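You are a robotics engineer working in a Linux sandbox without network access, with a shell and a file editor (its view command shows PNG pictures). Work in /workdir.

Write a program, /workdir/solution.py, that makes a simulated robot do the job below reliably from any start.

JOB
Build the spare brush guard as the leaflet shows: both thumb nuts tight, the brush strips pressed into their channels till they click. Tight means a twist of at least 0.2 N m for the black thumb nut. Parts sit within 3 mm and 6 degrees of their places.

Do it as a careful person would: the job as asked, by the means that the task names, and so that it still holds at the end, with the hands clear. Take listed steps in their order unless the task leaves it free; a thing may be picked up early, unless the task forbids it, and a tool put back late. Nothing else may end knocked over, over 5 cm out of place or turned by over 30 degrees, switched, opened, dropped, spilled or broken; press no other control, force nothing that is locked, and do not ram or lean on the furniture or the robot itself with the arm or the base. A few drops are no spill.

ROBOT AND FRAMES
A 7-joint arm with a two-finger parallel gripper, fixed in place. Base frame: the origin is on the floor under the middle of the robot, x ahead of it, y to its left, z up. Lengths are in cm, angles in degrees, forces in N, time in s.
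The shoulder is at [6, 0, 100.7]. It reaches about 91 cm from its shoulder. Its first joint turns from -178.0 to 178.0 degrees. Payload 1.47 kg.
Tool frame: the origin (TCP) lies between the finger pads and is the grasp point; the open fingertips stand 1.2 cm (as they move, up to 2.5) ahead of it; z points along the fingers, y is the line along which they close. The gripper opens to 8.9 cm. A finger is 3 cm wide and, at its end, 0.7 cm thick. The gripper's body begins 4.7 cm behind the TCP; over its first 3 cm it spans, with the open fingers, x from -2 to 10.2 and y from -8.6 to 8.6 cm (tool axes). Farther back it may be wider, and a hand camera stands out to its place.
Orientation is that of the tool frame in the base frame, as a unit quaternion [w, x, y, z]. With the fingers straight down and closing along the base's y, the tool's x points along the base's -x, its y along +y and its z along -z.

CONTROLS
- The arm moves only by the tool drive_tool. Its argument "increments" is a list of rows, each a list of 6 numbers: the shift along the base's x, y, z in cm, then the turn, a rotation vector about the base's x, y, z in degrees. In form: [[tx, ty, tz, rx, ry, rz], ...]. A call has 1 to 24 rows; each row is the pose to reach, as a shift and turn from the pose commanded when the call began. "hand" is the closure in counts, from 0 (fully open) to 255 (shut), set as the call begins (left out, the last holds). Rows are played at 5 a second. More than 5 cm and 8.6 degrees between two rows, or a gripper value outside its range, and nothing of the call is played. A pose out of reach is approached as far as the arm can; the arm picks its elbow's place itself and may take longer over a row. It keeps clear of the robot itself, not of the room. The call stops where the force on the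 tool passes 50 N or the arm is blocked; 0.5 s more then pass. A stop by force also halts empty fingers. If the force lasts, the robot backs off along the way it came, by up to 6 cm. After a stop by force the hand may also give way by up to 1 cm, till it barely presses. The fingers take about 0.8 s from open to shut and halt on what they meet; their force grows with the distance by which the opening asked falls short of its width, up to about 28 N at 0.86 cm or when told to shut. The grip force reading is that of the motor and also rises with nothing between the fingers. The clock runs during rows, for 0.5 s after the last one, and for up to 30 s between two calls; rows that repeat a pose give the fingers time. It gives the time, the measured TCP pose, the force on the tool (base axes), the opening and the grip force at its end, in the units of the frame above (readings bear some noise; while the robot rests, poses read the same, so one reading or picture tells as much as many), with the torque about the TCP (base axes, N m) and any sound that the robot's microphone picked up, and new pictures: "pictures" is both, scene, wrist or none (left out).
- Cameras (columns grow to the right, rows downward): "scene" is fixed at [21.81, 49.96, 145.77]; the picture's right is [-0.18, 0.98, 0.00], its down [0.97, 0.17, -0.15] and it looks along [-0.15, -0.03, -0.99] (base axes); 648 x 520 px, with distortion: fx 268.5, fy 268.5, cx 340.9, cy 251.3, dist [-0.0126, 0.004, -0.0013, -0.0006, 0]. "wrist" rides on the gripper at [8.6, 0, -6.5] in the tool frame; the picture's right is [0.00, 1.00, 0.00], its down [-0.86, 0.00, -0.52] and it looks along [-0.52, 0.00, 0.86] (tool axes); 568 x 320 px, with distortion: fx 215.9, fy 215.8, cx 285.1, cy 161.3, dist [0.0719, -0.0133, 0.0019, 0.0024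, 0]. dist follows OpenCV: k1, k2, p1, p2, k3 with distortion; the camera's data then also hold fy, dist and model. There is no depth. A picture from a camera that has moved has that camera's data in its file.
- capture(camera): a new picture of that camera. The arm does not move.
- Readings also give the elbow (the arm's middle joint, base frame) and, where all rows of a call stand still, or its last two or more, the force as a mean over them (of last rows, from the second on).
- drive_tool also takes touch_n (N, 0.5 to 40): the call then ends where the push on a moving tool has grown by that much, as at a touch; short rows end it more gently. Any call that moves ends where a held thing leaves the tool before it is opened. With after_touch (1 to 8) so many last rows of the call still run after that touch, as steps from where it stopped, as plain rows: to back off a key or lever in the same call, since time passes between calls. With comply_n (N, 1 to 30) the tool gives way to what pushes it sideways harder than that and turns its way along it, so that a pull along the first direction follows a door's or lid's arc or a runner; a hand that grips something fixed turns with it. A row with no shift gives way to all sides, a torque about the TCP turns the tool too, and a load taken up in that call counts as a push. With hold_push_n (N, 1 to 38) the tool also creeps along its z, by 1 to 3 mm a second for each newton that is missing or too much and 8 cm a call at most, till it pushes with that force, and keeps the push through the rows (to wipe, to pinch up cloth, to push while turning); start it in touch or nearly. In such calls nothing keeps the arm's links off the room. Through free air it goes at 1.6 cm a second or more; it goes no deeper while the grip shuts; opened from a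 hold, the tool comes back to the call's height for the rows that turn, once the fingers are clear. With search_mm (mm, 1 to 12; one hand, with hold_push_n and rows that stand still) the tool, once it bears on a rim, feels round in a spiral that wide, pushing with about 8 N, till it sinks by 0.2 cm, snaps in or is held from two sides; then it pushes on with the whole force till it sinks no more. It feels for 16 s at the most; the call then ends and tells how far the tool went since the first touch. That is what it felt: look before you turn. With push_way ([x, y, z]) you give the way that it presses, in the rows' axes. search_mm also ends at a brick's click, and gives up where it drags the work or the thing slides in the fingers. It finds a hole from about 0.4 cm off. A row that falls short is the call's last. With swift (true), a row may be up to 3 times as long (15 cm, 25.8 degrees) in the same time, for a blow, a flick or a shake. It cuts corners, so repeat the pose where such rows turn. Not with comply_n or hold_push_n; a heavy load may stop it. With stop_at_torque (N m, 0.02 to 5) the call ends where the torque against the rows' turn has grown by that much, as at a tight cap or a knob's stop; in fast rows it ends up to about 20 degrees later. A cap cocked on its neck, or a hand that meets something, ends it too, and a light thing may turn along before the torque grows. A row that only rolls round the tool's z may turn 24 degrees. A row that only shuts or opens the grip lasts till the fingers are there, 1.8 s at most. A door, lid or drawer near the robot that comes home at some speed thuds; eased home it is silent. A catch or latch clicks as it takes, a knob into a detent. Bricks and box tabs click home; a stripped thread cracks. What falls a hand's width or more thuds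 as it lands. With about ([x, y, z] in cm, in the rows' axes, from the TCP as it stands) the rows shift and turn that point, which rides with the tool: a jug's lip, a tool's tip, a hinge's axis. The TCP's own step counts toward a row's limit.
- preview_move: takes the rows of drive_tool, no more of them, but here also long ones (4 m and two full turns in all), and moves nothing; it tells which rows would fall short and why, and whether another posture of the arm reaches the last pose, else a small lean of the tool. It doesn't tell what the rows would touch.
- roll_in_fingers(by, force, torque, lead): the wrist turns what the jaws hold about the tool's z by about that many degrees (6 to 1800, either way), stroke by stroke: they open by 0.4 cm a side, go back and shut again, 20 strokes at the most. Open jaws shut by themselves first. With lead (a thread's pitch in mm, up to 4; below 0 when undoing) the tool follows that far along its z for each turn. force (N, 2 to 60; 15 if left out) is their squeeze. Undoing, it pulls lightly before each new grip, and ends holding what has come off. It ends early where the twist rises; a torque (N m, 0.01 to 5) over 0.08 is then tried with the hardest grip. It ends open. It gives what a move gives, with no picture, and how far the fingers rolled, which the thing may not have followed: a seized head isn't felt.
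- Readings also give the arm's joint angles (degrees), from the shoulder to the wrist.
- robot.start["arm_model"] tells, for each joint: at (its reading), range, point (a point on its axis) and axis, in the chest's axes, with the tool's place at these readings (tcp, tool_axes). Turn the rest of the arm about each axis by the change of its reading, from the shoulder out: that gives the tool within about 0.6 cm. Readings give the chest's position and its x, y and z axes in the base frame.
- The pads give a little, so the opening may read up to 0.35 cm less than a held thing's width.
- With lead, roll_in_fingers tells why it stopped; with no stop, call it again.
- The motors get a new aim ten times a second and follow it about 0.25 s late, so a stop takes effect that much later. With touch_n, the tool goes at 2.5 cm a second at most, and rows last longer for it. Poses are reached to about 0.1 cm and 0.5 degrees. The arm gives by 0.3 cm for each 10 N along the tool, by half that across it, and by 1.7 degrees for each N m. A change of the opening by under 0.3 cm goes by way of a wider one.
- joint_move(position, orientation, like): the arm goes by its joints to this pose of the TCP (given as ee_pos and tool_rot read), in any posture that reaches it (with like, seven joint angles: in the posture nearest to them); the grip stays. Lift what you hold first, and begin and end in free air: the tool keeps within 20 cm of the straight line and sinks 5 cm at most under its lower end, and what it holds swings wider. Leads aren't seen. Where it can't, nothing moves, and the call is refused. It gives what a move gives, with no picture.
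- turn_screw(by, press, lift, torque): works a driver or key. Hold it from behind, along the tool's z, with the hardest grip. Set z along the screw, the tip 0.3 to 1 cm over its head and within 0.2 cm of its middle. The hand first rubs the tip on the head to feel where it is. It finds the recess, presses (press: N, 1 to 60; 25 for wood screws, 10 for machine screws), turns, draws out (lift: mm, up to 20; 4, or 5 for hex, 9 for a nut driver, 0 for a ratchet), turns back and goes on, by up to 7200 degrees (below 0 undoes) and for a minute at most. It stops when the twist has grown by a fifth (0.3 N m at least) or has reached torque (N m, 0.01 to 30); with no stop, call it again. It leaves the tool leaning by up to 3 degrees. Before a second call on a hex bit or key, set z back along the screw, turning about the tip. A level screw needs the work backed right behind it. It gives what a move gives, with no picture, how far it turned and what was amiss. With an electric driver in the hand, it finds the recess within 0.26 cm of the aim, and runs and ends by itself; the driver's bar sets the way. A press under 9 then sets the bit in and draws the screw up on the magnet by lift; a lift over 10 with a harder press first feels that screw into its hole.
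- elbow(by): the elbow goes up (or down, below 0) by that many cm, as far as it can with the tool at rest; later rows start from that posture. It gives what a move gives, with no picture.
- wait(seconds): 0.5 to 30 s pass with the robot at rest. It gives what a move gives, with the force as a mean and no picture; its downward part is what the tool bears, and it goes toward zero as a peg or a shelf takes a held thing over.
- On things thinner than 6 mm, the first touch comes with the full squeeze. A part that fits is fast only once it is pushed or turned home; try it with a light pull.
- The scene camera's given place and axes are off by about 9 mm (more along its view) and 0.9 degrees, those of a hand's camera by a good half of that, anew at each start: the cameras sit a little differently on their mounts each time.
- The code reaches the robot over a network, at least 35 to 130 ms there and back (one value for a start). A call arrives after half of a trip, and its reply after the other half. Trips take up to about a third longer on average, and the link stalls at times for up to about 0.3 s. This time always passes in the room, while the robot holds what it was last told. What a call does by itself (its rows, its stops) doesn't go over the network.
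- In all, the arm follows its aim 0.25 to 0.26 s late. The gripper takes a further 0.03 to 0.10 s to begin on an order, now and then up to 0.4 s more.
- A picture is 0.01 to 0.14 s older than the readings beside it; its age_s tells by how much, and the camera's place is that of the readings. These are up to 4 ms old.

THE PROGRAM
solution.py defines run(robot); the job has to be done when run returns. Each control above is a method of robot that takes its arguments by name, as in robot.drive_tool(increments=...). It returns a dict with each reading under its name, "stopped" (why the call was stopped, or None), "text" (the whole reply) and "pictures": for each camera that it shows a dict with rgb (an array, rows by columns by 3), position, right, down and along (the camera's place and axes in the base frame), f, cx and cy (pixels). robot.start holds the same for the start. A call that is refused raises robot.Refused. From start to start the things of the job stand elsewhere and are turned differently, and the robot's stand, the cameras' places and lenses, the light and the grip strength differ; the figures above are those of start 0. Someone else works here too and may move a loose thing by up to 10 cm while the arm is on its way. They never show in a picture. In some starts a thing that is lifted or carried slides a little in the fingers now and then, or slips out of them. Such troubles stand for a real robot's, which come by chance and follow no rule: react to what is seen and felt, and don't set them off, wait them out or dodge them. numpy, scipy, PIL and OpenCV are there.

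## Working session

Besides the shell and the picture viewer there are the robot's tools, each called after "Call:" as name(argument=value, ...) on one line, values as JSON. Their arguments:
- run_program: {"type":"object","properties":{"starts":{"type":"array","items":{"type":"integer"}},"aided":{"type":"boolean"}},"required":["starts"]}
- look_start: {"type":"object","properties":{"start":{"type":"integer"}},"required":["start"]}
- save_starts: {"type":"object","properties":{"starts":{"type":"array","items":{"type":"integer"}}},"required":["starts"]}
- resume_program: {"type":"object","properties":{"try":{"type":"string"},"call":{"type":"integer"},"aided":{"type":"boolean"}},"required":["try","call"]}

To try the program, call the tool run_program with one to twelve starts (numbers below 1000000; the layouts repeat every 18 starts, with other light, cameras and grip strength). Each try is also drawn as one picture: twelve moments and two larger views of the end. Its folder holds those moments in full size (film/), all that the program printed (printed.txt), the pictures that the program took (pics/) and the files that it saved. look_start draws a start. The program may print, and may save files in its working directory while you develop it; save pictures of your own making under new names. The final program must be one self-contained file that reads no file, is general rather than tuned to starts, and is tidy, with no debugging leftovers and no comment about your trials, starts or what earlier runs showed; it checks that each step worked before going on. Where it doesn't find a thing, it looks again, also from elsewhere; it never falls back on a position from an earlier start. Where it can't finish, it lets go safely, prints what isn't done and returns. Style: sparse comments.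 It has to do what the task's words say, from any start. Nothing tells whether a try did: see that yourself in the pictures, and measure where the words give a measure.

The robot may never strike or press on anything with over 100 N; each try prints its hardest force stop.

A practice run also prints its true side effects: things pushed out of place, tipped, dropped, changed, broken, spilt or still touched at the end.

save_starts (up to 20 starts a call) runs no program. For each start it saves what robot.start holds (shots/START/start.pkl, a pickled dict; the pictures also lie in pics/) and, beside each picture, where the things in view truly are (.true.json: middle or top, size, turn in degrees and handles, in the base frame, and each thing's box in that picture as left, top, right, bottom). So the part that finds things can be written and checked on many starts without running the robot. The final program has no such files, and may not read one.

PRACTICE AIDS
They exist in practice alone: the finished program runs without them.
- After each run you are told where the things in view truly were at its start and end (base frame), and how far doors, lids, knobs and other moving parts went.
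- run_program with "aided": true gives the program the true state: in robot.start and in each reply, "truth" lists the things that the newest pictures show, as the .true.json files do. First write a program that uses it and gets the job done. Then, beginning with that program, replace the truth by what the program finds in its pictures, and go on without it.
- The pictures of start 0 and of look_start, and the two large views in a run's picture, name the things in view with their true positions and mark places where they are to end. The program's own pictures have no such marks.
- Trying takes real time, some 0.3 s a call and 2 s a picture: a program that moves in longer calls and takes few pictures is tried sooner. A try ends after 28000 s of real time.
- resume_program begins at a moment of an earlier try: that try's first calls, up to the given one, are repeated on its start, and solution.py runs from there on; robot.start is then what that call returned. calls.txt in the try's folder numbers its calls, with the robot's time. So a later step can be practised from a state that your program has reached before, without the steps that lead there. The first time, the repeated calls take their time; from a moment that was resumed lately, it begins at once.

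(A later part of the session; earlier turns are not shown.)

View /workdir/pics/a.png

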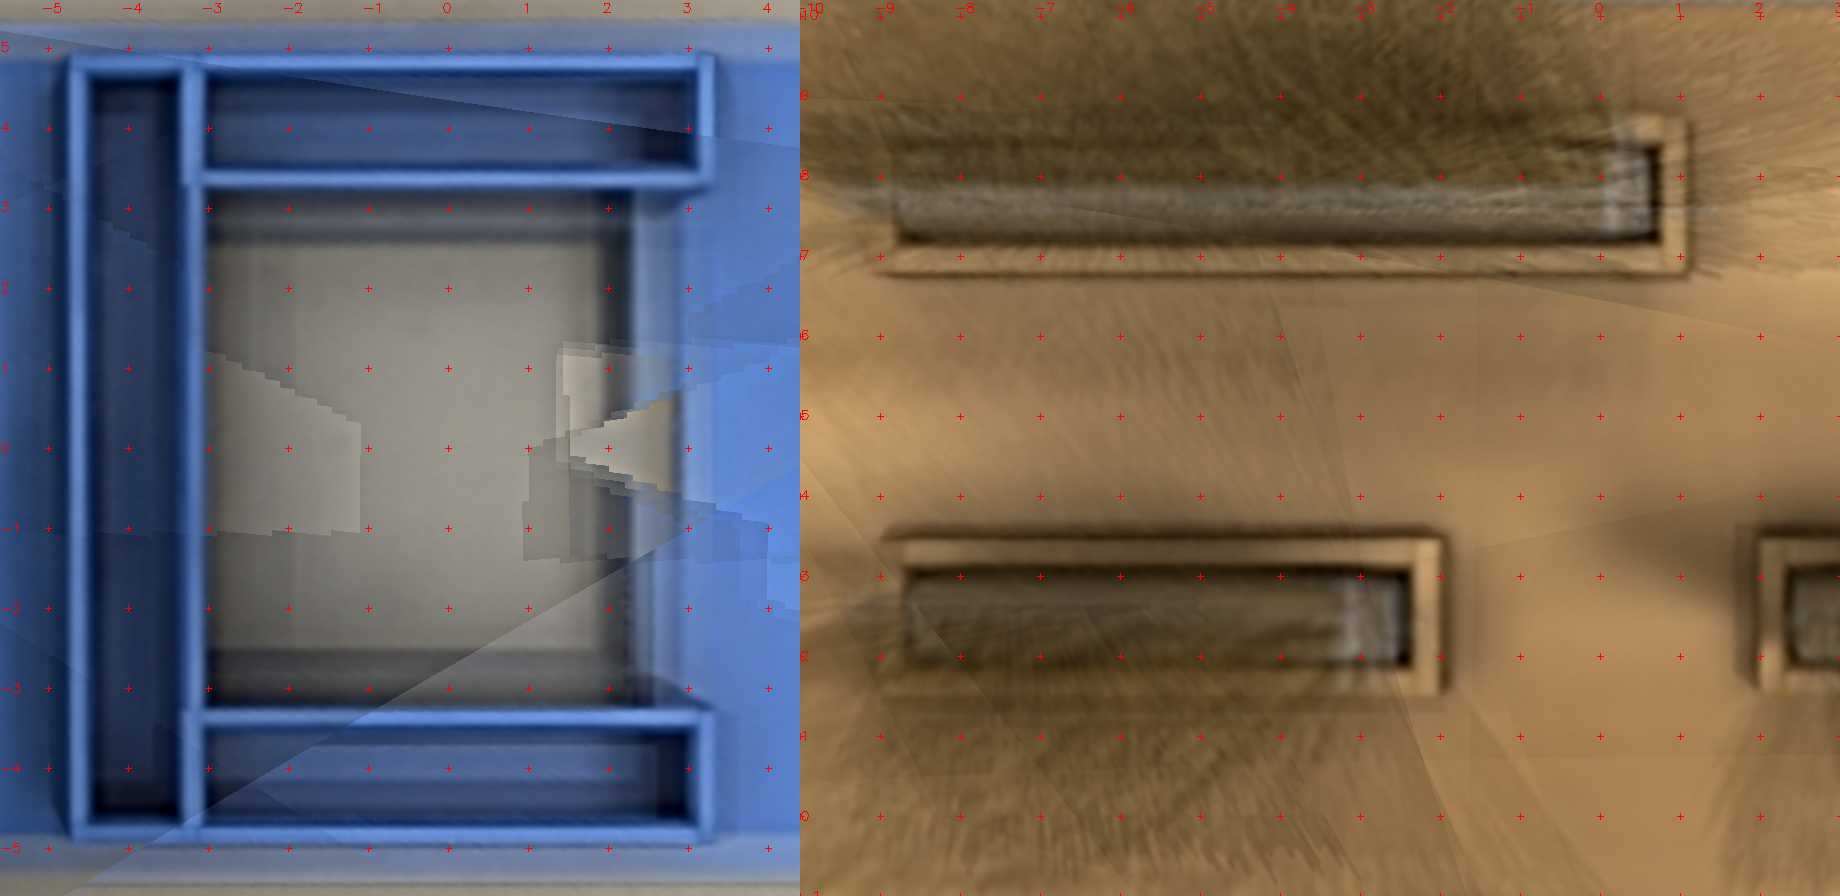

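```bash
cd /workdir && ls . src dev runs data && cat src/a_geometry.py src/b_parts.py
```

```text
.:
data
dev
ov.py
pics
runs
shots
solution.py
src
start0

data:
mounts.pkl

dev:
base.py
base2.py
cal.npy
cal0.py
cal1.py
cal2.npy
cal2.py
cal3.py
cal4.npy
cal4.py
collect.py
data.py
dims.py
fake.py
ik0.py
recorder.py
sheet.py
t1.py
t2.py
t3.py
t4.py
t5.py
t6.py
truth.py
vis0.py

runs:
002_start1
003_start1
004_start1
005_start1
006_start1
007_start1
008_start1
009_start1
010_start1
011_start0
011_start11
011_start2
011_start6
012_start0
012_start11
012_start12
012_start13
012_start2
012_start6
013_start15
013_start17
013_start3
013_start4
013_start5
013_start9

src:
a_geometry.py
b_parts.py
c_hand.py
d_vision.py
e_arm.py
f_bench.py
"""Builds the spare brush guard. Lengths are in cm, angles in degrees, poses are 4x4 matrices."""
import itertools

import cv2
import numpy as np
from numpy.linalg import inv, norm
from scipy.spatial.transform import Rotation

UP = np.array([0.0, 0.0, 1.0])
SHOULDER = np.array([6.0, 0.0, 100.7])
TABLE = 74.0


class Trouble(Exception):
    """A step did not work out; it may be tried again."""


# ---------------------------------------------------------------- geometry

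def pose(shift=(0, 0, 0), turn=(0, 0, 0)):
    shift, turn = np.broadcast_arrays(np.asarray(shift, float), np.asarray(turn, float))
    T = np.zeros(shift.shape[:-1] + (4, 4))
    R = Rotation.from_rotvec(np.radians(turn.reshape(-1, 3))).as_matrix()
    T[..., :3, :3] = R.reshape(shift.shape + (3,))
    T[..., :3, 3] = shift
    T[..., 3, 3] = 1
    return T


def spin(angle):
    return pose(turn=np.multiply.outer(angle, UP))


def raised(T, height):
    return pose(np.multiply.outer(height, UP)) @ T


def at(T):
    return T[..., :3, 3]


def turn_of(T):
    return Rotation.from_matrix(T[..., :3, :3]).as_rotvec(degrees=True)


def nudged(T, shift=(0, 0, 0), turn=(0, 0, 0)):
    """T shifted, and turned about its own origin, along the base's axes."""
    return pose(at(T) + shift, turn) @ pose(-at(T)) @ T


def rotate(T, vectors):
    return vectors @ np.swapaxes(T[..., :3, :3], -1, -2)


def apply(T, points):
    return rotate(T, np.atleast_2d(points)) + at(T)[..., None, :]


def unit(v):
    return v / (norm(v, axis=-1, keepdims=True) + 1e-12)


def dot(a, b):
    return (a * b).sum(-1)


def wrap(angle):
    return (angle + 180) % 360 - 180


def heading(v):
    return np.degrees(np.arctan2(v[..., 1], v[..., 0]))


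def grid(*axes):
    return np.stack(np.meshgrid(*axes, indexing="ij"), -1).reshape(-1, len(axes)).astype(float)


def span(half, step):
    n = int(round(half / step))
    return np.arange(-n, n + 1) * step


def box(x0, x1, y0, y1, z0, z1):
    """A solid: its middle, its half sizes and whether it is round."""
    return [(x0 + x1) / 2, (y0 + y1) / 2, (z0 + z1) / 2, abs(x1 - x0) / 2, abs(y1 - y0) / 2, (z1 - z0) / 2, 0]


def rod(radius, z0, z1, x=0.0, y=0.0):
    return [x, y, (z0 + z1) / 2, radius, radius, (z1 - z0) / 2, 1]


def oblong(half_x, half_y, x=0.0, y=0.0):
    return np.array([(-1, -1), (1, -1), (1, 1), (-1, 1)]) * [half_x, half_y] + [x, y]


def circle(radius, x=0.0, y=0.0, sides=24):
    a = np.arange(sides) * 2 * np.pi / sides
    return radius * np.c_[np.cos(a), np.sin(a)] + [x, y]


def corners(solid):
    outline = circle(solid[3], sides=16) if solid[6] else oblong(*solid[3:5])
    return np.vstack([np.c_[outline, np.full(len(outline), z)] for z in (-solid[5], solid[5])]) + solid[:3]


def skin(solid, step):
    half = np.array(solid[3:6])
    points = grid(*(np.linspace(-h, h, int(np.ceil(2 * h / step)) + 1) for h in half))
    return points[(abs(points) > half - 1e-6).any(1)] + solid[:3]


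def hidden(points, eye, solids, grow=0.0):
    """Which points the solids hide from the eye."""
    ray = (eye - points)[:, None] + 1e-9
    start = points[:, None] - solids[:, :3]
    half = solids[:, 3:6] + grow
    a, b = (-half - start) / ray, (half - start) / ray
    enter, leave = np.minimum(a, b).max(-1), np.maximum(a, b).min(-1)
    enter, leave = np.maximum(enter, 0), np.minimum(leave, 1)
    nearest = np.clip(-dot(start[..., :2], ray[..., :2]) / dot(ray[..., :2], ray[..., :2]), enter, leave)
    within = norm(start[..., :2] + nearest[..., None] * ray[..., :2], axis=-1) < half[:, 0]
    return ((enter < leave) & (within | (solids[:, 6] == 0))).any(1)
# ---------------------------------------------------------------- the things

def edge(a, b, face, other, step=0.5):
    """Rows of: point, direction, and the normals of both faces, each as long as its face is wide."""
    a, b = np.array(a, float), np.array(b, float)
    n = max(1, round(norm(b - a) / step))
    return [[*a + (b - a) * (i + 0.5) / n, *unit(b - a), *face, *other] for i in range(n)]


def marking(outline, z, step=0.5):
    return [row for a, b in zip(outline, np.roll(outline, -1, 0))
            for row in edge((*a, z), (*b, z), 9 * UP, 9 * UP, step)]


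def prism(outline, z0, z1, step=0.5, top=2.0, foot=True):
    rows = []
    sides = np.cross(np.c_[np.roll(outline, -1, 0) - outline, np.zeros(len(outline))], UP)
    for a, b, side, before in zip(outline, np.roll(outline, -1, 0), sides, np.roll(sides, 1, 0)):
        wall = unit(side) * (z1 - z0)
        rows += edge((*a, z1), (*b, z1), top * UP, wall, step)
        if foot:
            rows += edge((*a, z0), (*b, z0), -top * UP, wall, step)
            rows += edge((*a, z0), (*a, z1), 1e-3 * side, 1e-3 * before, step)
    return rows


def bore(radius, z0, z1, x=0.0, y=0.0):
    rim = circle(radius, x, y, 12)
    return marking(rim, z1) + [row[:6] + [0, 0, -9] * 2 for row in marking(rim, z0)]


def fingertip(gap):
    """How far the fingertips stand ahead of the TCP."""
    return np.sqrt(5.5 ** 2 - (gap / 2 - 0.9) ** 2) - 3.0


def grip(width, point, depth, pitch=0.0, aside=0.0, yaw=0.0):
    """The tool's pose on a part: the point lies depth behind the fingertips and aside of their middle."""
    return pose(point, yaw * UP) @ pose(turn=(0, 180 + pitch, 0)) @ pose((-aside, 0, depth - fingertip(width)))


class Kind:
    """One sort of thing. Its frame has the origin under its middle and z up, as it is built in."""

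    def __init__(self, name, solids, edges, alike=(0,), tumbles=(), mark=None, width=0.0, grips=()):
        self.name, self.mark, self.width = name, mark, width
        self.solids, self.edges = np.array(solids, float), np.array(edges, float)
        self.hull = np.vstack([corners(s) for s in self.solids])
        self.middle = (self.hull.min(0) + self.hull.max(0)) / 2
        self.radius = norm(self.hull - self.middle, axis=1).max()
        self.alike = spin(np.array(alike, float))
        self.round = len(alike) > 4
        self.rests = [np.eye(4)]
        for turn in tumbles:
            T = pose(turn=turn) @ pose(-self.middle)
            self.rests.append(raised(T, -apply(T, self.hull)[:, 2].min()))
        if grips:
            self.skin = np.vstack([corners(s) if s[6] else skin(s, 1.0) for s in self.solids])
            self.grip_costs = np.array([cost for cost, _ in grips], float)
            self.grips = np.array([T for _, T in grips])


class Thing:
    def __init__(self, kind, T):
        self.kind, self.pose = kind, T
        self.seat = None

    @property
    def middle(self):
        return apply(self.pose, self.kind.middle)[0]

    @property
    def heights(self):
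        z = apply(self.pose, self.kind.hull)[:, 2]
        return z.min(), z.max()


STUDS = [(-6.8, 4.0), (6.8, 4.0)]
PINS = [(-6.8, -4.0), (6.8, -4.0)]
CHANNELS = [(0.0, 4.05, 2.95, 0.55), (0.0, -4.05, 2.95, 0.55), (-3.9, 0.0, 0.55, 4.6)]
POCKETS = [(-5.5, 2.5, 2.9), (5.5, 2.5, 2.9), (-4.0, 7.8, 4.5)]
ALL_ROUND = range(0, 360, 15)


def fence(sx, sy):
    return np.array([(1.6, 4.55), (2.95, 4.55), (2.95, 1.6), (3.2, 1.6), (3.2, 4.8), (1.6, 4.8)]) * [sx, sy]


def round_grips(width, height, depth):
    upright = [(abs(pitch) / 8, grip(width, (0, 0, height), depth - abs(pitch) / 80, pitch))
               for pitch in (0, -10, 10, -20, 20)]
    slanted = [(6 - 4 * deep + abs(aside), grip(width, (0, 0, height), deep, pitch, aside))
               for pitch in (-150, -120, -60, -30, 30, 60, 120, 150)
               for aside in (-0.9, 0, 0.9) for deep in (0.0, 0.2, 0.4)]
    return upright + slanted


def strip_kind(name, half):
    return Kind(
        name, [box(-half, half, -0.5, 0.5, 0, 2), box(-half - 0.1, half + 0.1, -0.5, 0.5, 2, 6.7)],
        prism(oblong(half, 0.5), 0, 2, 0.35, 1.0) + prism(oblong(half, 0.4), 2.2, 6.4, 1.0, 1e-3),
        alike=(0, 180), tumbles=[(90, 0, 0)], width=1.0,
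        grips=[(0, grip(1.0, (0, 0, 2), 0.9))])


def leaflet_edges():
    face = pose(turn=(75, 0, 0))
    lines = [((-21, 0.5), (21, 0.5)), ((-21, 0.5), (-21, 22)), ((21, 0.5), (21, 22))]
    drawing = oblong(5.1, 3.3, 13.5, 5.0)
    lines += zip(drawing, np.roll(drawing, -1, 0))
    return [row for a, b in lines
            for row in edge(*apply(face, [(*a, 0), (*b, 0)]), 9 * face[:3, 2], 9 * face[:3, 2], 1.0)]


LEAFLET = Kind(
    "leaflet", [box(-21, 21, 0.268 * z, 12, z, z + 1.5) for z in np.arange(0, 30, 1.5)], leaflet_edges(),
    mark=("red", (13.5, 1.27, 4.73), 14))
BOARD = Kind(
    "board", [box(-11, 11, -10.5, 10.5, 0, 0.6)]
    + [box(x - h - 0.5, x + h + 0.5, y - 1, y + 1, 0.6, 1.2) for x, y, h in POCKETS],
    prism(oblong(11, 10.5), 0, 0.6, 1.0, 1e-3), mark=("wood", (0, 0, 0.6), 462))
PLATE = Kind(
    "foot plate", [box(-9, 9, -6, 6, 0.32, 1.13)] + [rod(0.3, 1.2, 5.2, *p) for p in STUDS]
    + [rod(0.3, 1.2, 2.6, *p) for p in PINS],
    prism(oblong(9, 6), 0.32, 1.13, 0.6, 1e-3) + marking(oblong(3, 0.3, 0, -5.5), 1.21)
    + [row for sx in (-1, 1) for sy in (-1, 1) for row in prism(fence(sx, sy)[::sx * sy], 1.2, 1.6, 0.9, 1e-3)],
    mark=("yellow", (0, -5.5, 1.2), 4.5))
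PAN = Kind(
    "catch pan", [box(-2.8, 2.8, -4.4, 4.4, 0, 0.2)]
    + [box(-2.8, 2.8, s * 4.1, s * 4.4, 0, 1.6) for s in (-1, 1)]
    + [box(s * 2.5, s * 2.8, -4.4, 4.4, 0, 1.6) for s in (-1, 1)],
    prism(oblong(2.8, 4.4), 0.05, 1.55, 0.5, 1e-3), alike=(0, 180), mark=("red", (0, 0, 0.8), 52), width=5.6,
    grips=[(abs(pitch) / 5, grip(5.6, (0, 0, 1.6), 1.0 - abs(pitch) / 40, pitch, yaw=90)) for pitch in (0, -12, 12)])
CARRIER = Kind(
    "brush carrier", [box(s * 3.05, s * 8.2, -5.4, 5.4, 0, 0.6) for s in (-1, 1)]
    + [box(-3.05, 3.05, s * 3.2, s * 5.4, 0, 0.6) for s in (-1, 1)]
    + [box(x - a - 0.3, x + a + 0.3, y - b - 0.3, y + b + 0.3, 0.6, 1.4) for x, y, a, b in CHANNELS],
    prism(oblong(8.2, 5.4), 0, 0.6, 0.6) + [row for p in STUDS for row in bore(0.35, 0, 0.6, *p)]
    + [row for z, face in ((0, -UP), (0.6, UP)) for row in edge((3.05, -3, z), (3.05, 3, z), face, (-0.6, 0, 0))]
    + [row for x, y, a, b in CHANNELS for row in prism(oblong(a + 0.3, b + 0.3, x, y), 0.6, 1.4, 0.8, 0.3, False)],
    mark=("blue", (0, 0, 0.4), 180), width=1.7,
    grips=[(cost, grip(1.7, (0, y, 1.4), 0.62, yaw=yaw)) for cost, y in ((0, 4.05), (1.5, -4.05)) for yaw in (0, 180)])
SLEEVE = Kind(
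    "spacer sleeve", [rod(0.9, 0, 2)], prism(circle(0.9), 0, 2, 0.3) + bore(0.36, 0, 2),
    alike=ALL_ROUND, tumbles=[(90, 0, 0)], width=1.8, grips=round_grips(1.8, 1.0, 0.4))
NUT = Kind(
    "thumb nut", [rod(1.25, 0.7, 1.7), rod(0.7, 0, 0.7)],
    prism(circle(1.23, sides=32), 0.7, 1.7, 0.3) + prism(circle(0.7, sides=16), 0, 0.7, 0.3) + bore(0.3, 0, 1.7),
    alike=ALL_ROUND, tumbles=[(180, 0, 0), (90, 0, 0), (52, 0, 0)], width=2.47, grips=round_grips(2.47, 1.2, 0.3))
SHORT_STRIP = strip_kind("short brush strip", 2.9)
LONG_STRIP = strip_kind("long brush strip", 4.5)
```

```bash
cd /workdir && cat src/c_hand.py src/d_vision.py
```

```text
# ---------------------------------------------------------------- the arm's shape and reach

DOWN = pose(turn=(180, 0, 0))
CAMERA = np.array([[0, -0.8563, -0.5165, 8.6], [1, 0, 0, 0], [0, -0.5165, 0.8563, -6.5], [0, 0, 0, 1]])


def finger_solids(gap, shut=None):
    """Both fingers with their knuckles, swept from the opening gap to the opening shut."""
    shut = gap if shut is None else shut
    tip, inner, outer = fingertip(shut), shut / 2, gap / 2
    widths = [outer + w for w in (0.75, 1.25, 1.8, 2.5, 3.2)] + [6.2 + 0.27 * gap]
    levels = [tip - d for d in (0, 1.7, 4.0, 4.6, 5.3, 5.85)] + [-9]
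    return [box(-1.5, 1.5, side * inner, side * y, z0, z1)
            for y, z1, z0 in zip(widths, levels, levels[1:]) for side in (-1, 1)]


BODY = np.vstack([skin(s, 1.4) for s in (
    box(-2.2, 2.2, -4.7, 4.7, -7.7, -4.5), box(-4.3, 4.3, -5.5, 5.5, -14, -7.4), box(-6, -4, -2, 2, -13.5, -9.2),
    box(7, 10.8, -2.5, 2.5, -10, -4.9), box(4, 9, -2, 2, -14, -9), box(-5, 5, -7, 7, -17, -14))])


def hand_points(gap, shut=None):
    return np.vstack([skin(s, 0.75 if i < 4 else 1.1) for i, s in enumerate(finger_solids(gap, shut))] + [BODY])


def to_coords(T):
    """Place, lean (a level rotation vector) and yaw, the yaw counted on from the arm's heading."""
    z = T[..., :3, 2]
    lean = unit(np.cross(z, UP)) * np.degrees(np.arccos(np.clip(-z[..., 2:], -1, 1)))
    out = heading(at(T) - SHOULDER)
    yaw = out + wrap(heading((pose(turn=-lean) @ T)[..., :3, 0]) - out)
    return np.concatenate([at(T), lean[..., :2], yaw[..., None]], -1)


def from_coords(q):
    return pose(q[..., :3], q[..., 3:] * [1, 1, 0]) @ spin(q[..., 5]) @ DOWN


def posture(tools):
    """How awkward each pose is with the elbow up (inf: out of reach), and points under the wrist and forearm."""
    x, z = tools[:, :3, 0], tools[:, :3, 2]
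    flange = at(tools) - 24.7 * z - SHOULDER
    side = np.zeros_like(z)
    for _ in range(5):
        wrist = flange - 7.6 * side
        far, out = norm(wrist, axis=1), unit(wrist * [1, 1, 0])
        slope = np.arcsin(wrist[:, 2] / far) - np.arccos(np.clip((far ** 2 + 346) / (70.2 * far), -1, 1)) - 0.2225
        forearm = out * np.cos(slope)[:, None] + UP * np.sin(slope)[:, None]
        usual = unit(np.cross(z, np.cross(UP, out)))
        across = forearm - dot(forearm, z)[:, None] * z
        bend = dot(across, usual)
        side = unit(across + np.maximum(0.25 - bend, 0)[:, None] * usual)
    twist = np.maximum(np.degrees(np.arccos(np.clip(dot(side, x), -1, 1))),
                       abs(to_coords(tools)[:, 5] - heading(at(tools) - SHOULDER)))
    strain = (twist / 120) ** 4 + np.maximum(far - 61.5, 0) ** 2 / 4 + 6 * np.maximum(0.25 - bend, 0)
    fine = (far < 64.4) & (far > 20) & (norm(wrist[:, :2], axis=1) > 14) & (twist < 158)
    axis = np.stack([flange + 5 * z, flange - 4 * z] + [wrist - k * forearm for k in (0, 7, 14)], 1) + SHOULDER
    under = 6.5 * unit(grid((-1, 0, 1), (-1, 0, 1), (-1, -0.01)))
    return np.where(fine, strain, np.inf), (axis[:, :, None] + under).reshape(len(tools), -1, 3)


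class Relief:
    """The height of whatever stands on the table, every outline widened by a margin."""
    ORIGIN, SCALE, CELLS = np.array([-30.0, -30.0]), 8, 1100

    def __init__(self, things, margin):
        self.map = np.full((self.CELLS, self.CELLS), TABLE, np.float32)
        solids = [apply(t.pose, corners(s)) for t in things for s in t.kind.solids]
        for points in sorted(solids, key=lambda p: p[:, 2].max()):
            outline = cv2.convexHull(np.int32(np.round((points[:, :2] - self.ORIGIN) * self.SCALE * 16)))
            top = float(points[:, 2].max())
            cv2.fillConvexPoly(self.map, outline, top, shift=4)
            cv2.polylines(self.map, [outline], True, top, max(1, round(2 * margin * self.SCALE)), shift=4)

    def height(self, points):
        cell = ((points[..., :2] - self.ORIGIN) * self.SCALE + 0.5).astype(np.int32).clip(0, self.CELLS - 1)
        return self.map[cell[..., 1], cell[..., 0]]

    def overlap(self, points):
        """By how much each set of points must rise to be clear."""
        return (self.height(points) - points[..., 2]).max(-1)
# ---------------------------------------------------------------- seeing

def sample(image, pixels, how=cv2.INTER_LINEAR):
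    maps = np.float32(pixels).reshape(len(pixels), -1, 2)
    return cv2.remap(image, maps, None, how).reshape(pixels.shape[:-1] + image.shape[2:])


def blur(image, sigma):
    return cv2.GaussianBlur(image, (0, 0), sigma)


def gradient_products(image):
    dx, dy = (cv2.Sobel(image, cv2.CV_32F, *order, scale=1 / 8) for order in ((1, 0), (0, 1)))
    return (dx * dx).mean(2), (dy * dy).mean(2), (dx * dy).mean(2)


class View:
    """A picture of the wrist camera. mount, shared by all views, corrects the camera's given place."""

    def __init__(self, picture, gap, mount):
        self.rgb = np.float32(picture["rgb"])
        self.focal = np.array([picture["f"], picture.get("fy", picture["f"])])
        self.centre = np.array([picture["cx"], picture["cy"]])
        self.distortion = picture.get("dist", np.zeros(5))
        u, _, v = np.linalg.svd(np.c_[picture["right"], picture["down"], picture["along"]])
        self.given = pose(picture["position"])
        self.given[:3, :3] = u @ v
        self.tool = self.given @ inv(CAMERA)
        self.mount, self.gap = mount, gap
        xx, yy, xy = gradient_products(blur(self.rgb, 0.7))
        self.grain = float(np.sqrt(np.median(xx + yy)))
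        self.ridges = np.dstack([xx - yy, 2 * xy]) / (xx + yy + 3 + 4 * self.grain ** 2)[..., None]
        self.mask_hand(0.7 if np.allclose(mount, np.eye(4)) else 0.1)

    def mask_hand(self, margin):
        self.clear = np.zeros(self.rgb.shape[:2], np.uint8)
        self.clear[5:-5, 5:-5] = 1
        for solid in finger_solids(self.gap)[:-2]:
            pixels = self.project(apply(self.tool, corners(np.add(solid, [0, 0, 0, margin, margin, margin, 0]))))
            cv2.fillConvexPoly(self.clear, cv2.convexHull(np.int32(pixels)), 0)

    @property
    def camera(self):
        return self.given @ self.mount

    def project(self, points):
        camera = self.camera
        local = (points - at(camera)) @ camera[:3, :3]
        flat = local[..., :2] / np.maximum(local[..., 2:], 0.4 * norm(local[..., :2], axis=-1, keepdims=True))
        x, y = flat[..., 0], flat[..., 1]
        k1, k2, p1, p2, k3 = self.distortion
        r = x * x + y * y
        gain = 1 + r * (k1 + r * (k2 + r * k3))
        return self.centre + self.focal * np.stack(
            [x * gain + 2 * p1 * x * y + p2 * (r + 2 * x * x), y * gain + p1 * (r + 2 * y * y) + 2 * p2 * x * y], -1)

    def shows(self, points, blockers=()):
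        eye = at(self.camera)
        seen = sample(self.clear, self.project(points), cv2.INTER_NEAREST) > 0
        for thing in blockers:
            back = inv(thing.pose)
            seen &= ~hidden(apply(back, points), apply(back, eye)[0], thing.kind.solids, -0.03)
        return seen

    def in_line(self, point, radius, things):
        """The things that might hide something near the point."""
        ray = at(self.camera) - point
        return [t for t in things if t.kind is not LEAFLET and norm(
            t.middle - point - ray * np.clip((t.middle - point) @ ray / (ray @ ray), 0, 1)) < radius + t.kind.radius]

    def edges(self, kind, T, blockers=()):
        """The visible edge points of a thing at T, their pixels, normals there, and pixels per shift."""
        eye = apply(inv(T), at(self.camera))[0]
        rays = eye - kind.edges[:, :3]
        one, other = (self.focal[0] * dot(rays, kind.edges[:, i:i + 3]) / dot(rays, rays) for i in (6, 9))
        rows = kind.edges[(one * other < 0) | (np.minimum(one, other) > 3)]
        rows = rows[~hidden(rows[:, :3], eye, kind.solids, -0.06)]
        if len(rows):
            rows = rows[self.shows(apply(T, rows[:, :3]), blockers)]
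        points = apply(T, rows[:, :3])
        pixels = self.project(points[:, None] + 0.01 * np.eye(4, 3, -1))
        slopes = (pixels[:, 1:] - pixels[:, :1]) / 0.01
        along = unit(np.einsum("ni,nij->nj", rotate(T, rows[:, 3:6]), slopes))
        return points, pixels[:, 0], along[:, ::-1] * [-1, 1], slopes

    def evidence(self, kind, T, shifts, blockers=()):
        """For each shift of a thing at T, how much the picture's edges speak for it."""
        points, pixels, normals, slopes = self.edges(kind, T, blockers)
        if not len(points):
            return np.zeros(len(shifts))
        doubled = np.c_[normals[:, 0] ** 2 - normals[:, 1] ** 2, 2 * normals.prod(1)]
        return np.einsum("nsj,nj->s", sample(self.ridges, pixels[:, None] + shifts @ slopes), doubled) - 0.3 * len(points)

    def nearest_edges(self, pixels, normals, reach):
        """How far along its normal each pixel is from an edge that runs the same way; nan if there is none."""
        steps = span(reach + 1.5, 0.5)
        line = pixels[:, None] + normals[:, None] * steps[:, None]
        along = 0.9 * (normals[:, ::-1] * [-1, 1])[:, None]
        left, right = (sample(self.rgb, line + side * along, cv2.INTER_CUBIC) for side in (-1, 1))
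        profile = (left + right) / 2
        across = norm(profile[:, 3:] - profile[:, :-3], axis=2) / 2.6
        skew = norm((left - right)[:, 2:-3] + (left - right)[:, 3:-2], axis=2) / 6.2
        before, peak, after = across[:, :-2], across[:, 1:-1], across[:, 2:]
        places = steps[2:-3] + 0.25 + 0.25 * (before - after) / np.minimum(before - 2 * peak + after, -1e-6)
        valid = (peak >= before) & (peak > after) & (peak > 1.2 + 2 * self.grain) & (peak > 1.5 * skew)
        best = (valid * np.sqrt(peak) / (1 + (places / reach) ** 2)).argmax(1)[:, None]
        return np.take_along_axis(np.where(valid, places, np.nan), best, 1)[:, 0]

    def colour(self, name):
        hue, saturation, value = cv2.split(cv2.cvtColor(blur(self.rgb, 0.8), cv2.COLOR_RGB2HSV))
        middle, width, least = COLOURS[name]
        return np.float32((abs(wrap(hue - middle)) < width) & (saturation > least) & (value > 25))


COLOURS = {"red": (0, 13, 0.36), "blue": (217, 16, 0.38), "yellow": (47, 12, 0.45), "wood": (33, 14, 0.33)}


def freedom(level=0.0, height=0.0, tilt=0.0, yaw=0.0):
    """How far a thing may be from its estimate: columns of shifts and turns along the base's axes."""
    return np.diag([level, level, height, tilt, tilt, yaw]).astype(float)


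def fit(things, views, freedoms, others=(), reaches=(3, 2, 1.5, 1.5), calibrate=False):
    """Moves the things, and perhaps the camera's mount, till their edges match the pictures.

    Gives for each thing the share of its visible edge points that match, and their number."""
    n = 6 * len(things)
    moved = np.zeros(n + 6)
    blockers = [[v.in_line(t.middle, t.kind.radius, [o for o in others if o is not t]) for v in views] for t in things]
    for reach in reaches:
        rows, misses, owners, counts = [np.zeros((0, n + 6))], [[]], [[]], np.zeros(len(things))
        for (i, thing), (k, view) in itertools.product(enumerate(things), enumerate(views)):
            points, pixels, normals, slopes = view.edges(thing.kind, thing.pose, blockers[i][k])
            if not len(points):
                continue
            miss = view.nearest_edges(pixels, normals, reach)
            pull = np.einsum("nij,nj->ni", slopes, normals)
            row = np.zeros((len(points), n + 6))
            row[:, 6 * i:6 * i + 6] = np.c_[pull, np.radians(np.cross(points - at(thing.pose), pull))] @ freedoms[i]
            if calibrate:
                axes = view.camera[:3, :3]
                row[:, n:] = -np.c_[pull @ axes, np.radians(np.cross(points - at(view.camera), pull)) @ axes]
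            found = np.isfinite(miss)
            rows.append(row[found])
            misses.append(miss[found])
            owners.append(np.full(found.sum(), i))
            counts[i] += len(points)
        rows, misses, owners = np.vstack(rows), np.concatenate(misses), np.concatenate(owners)
        step = np.zeros(n + 6)
        for scale in (1, 0.5, 0.3, 0.3):
            weighted = rows.T / (1 + ((misses - rows @ step) / (scale * reach)) ** 2)
            step = np.linalg.solve(weighted @ rows + np.eye(n + 6), weighted @ misses - moved)
        moved += step
        for i, thing in enumerate(things):
            thing.pose = nudged(thing.pose, *np.split(freedoms[i] @ step[6 * i:6 * i + 6], 2))
        if calibrate:
            views[0].mount[:] = views[0].mount @ pose(*np.split(step[n:], 2))
    hits = np.bincount(owners[abs(misses - rows @ step) < 0.9].astype(int), minlength=len(things))
    return hits / np.maximum(counts, 1), counts
```

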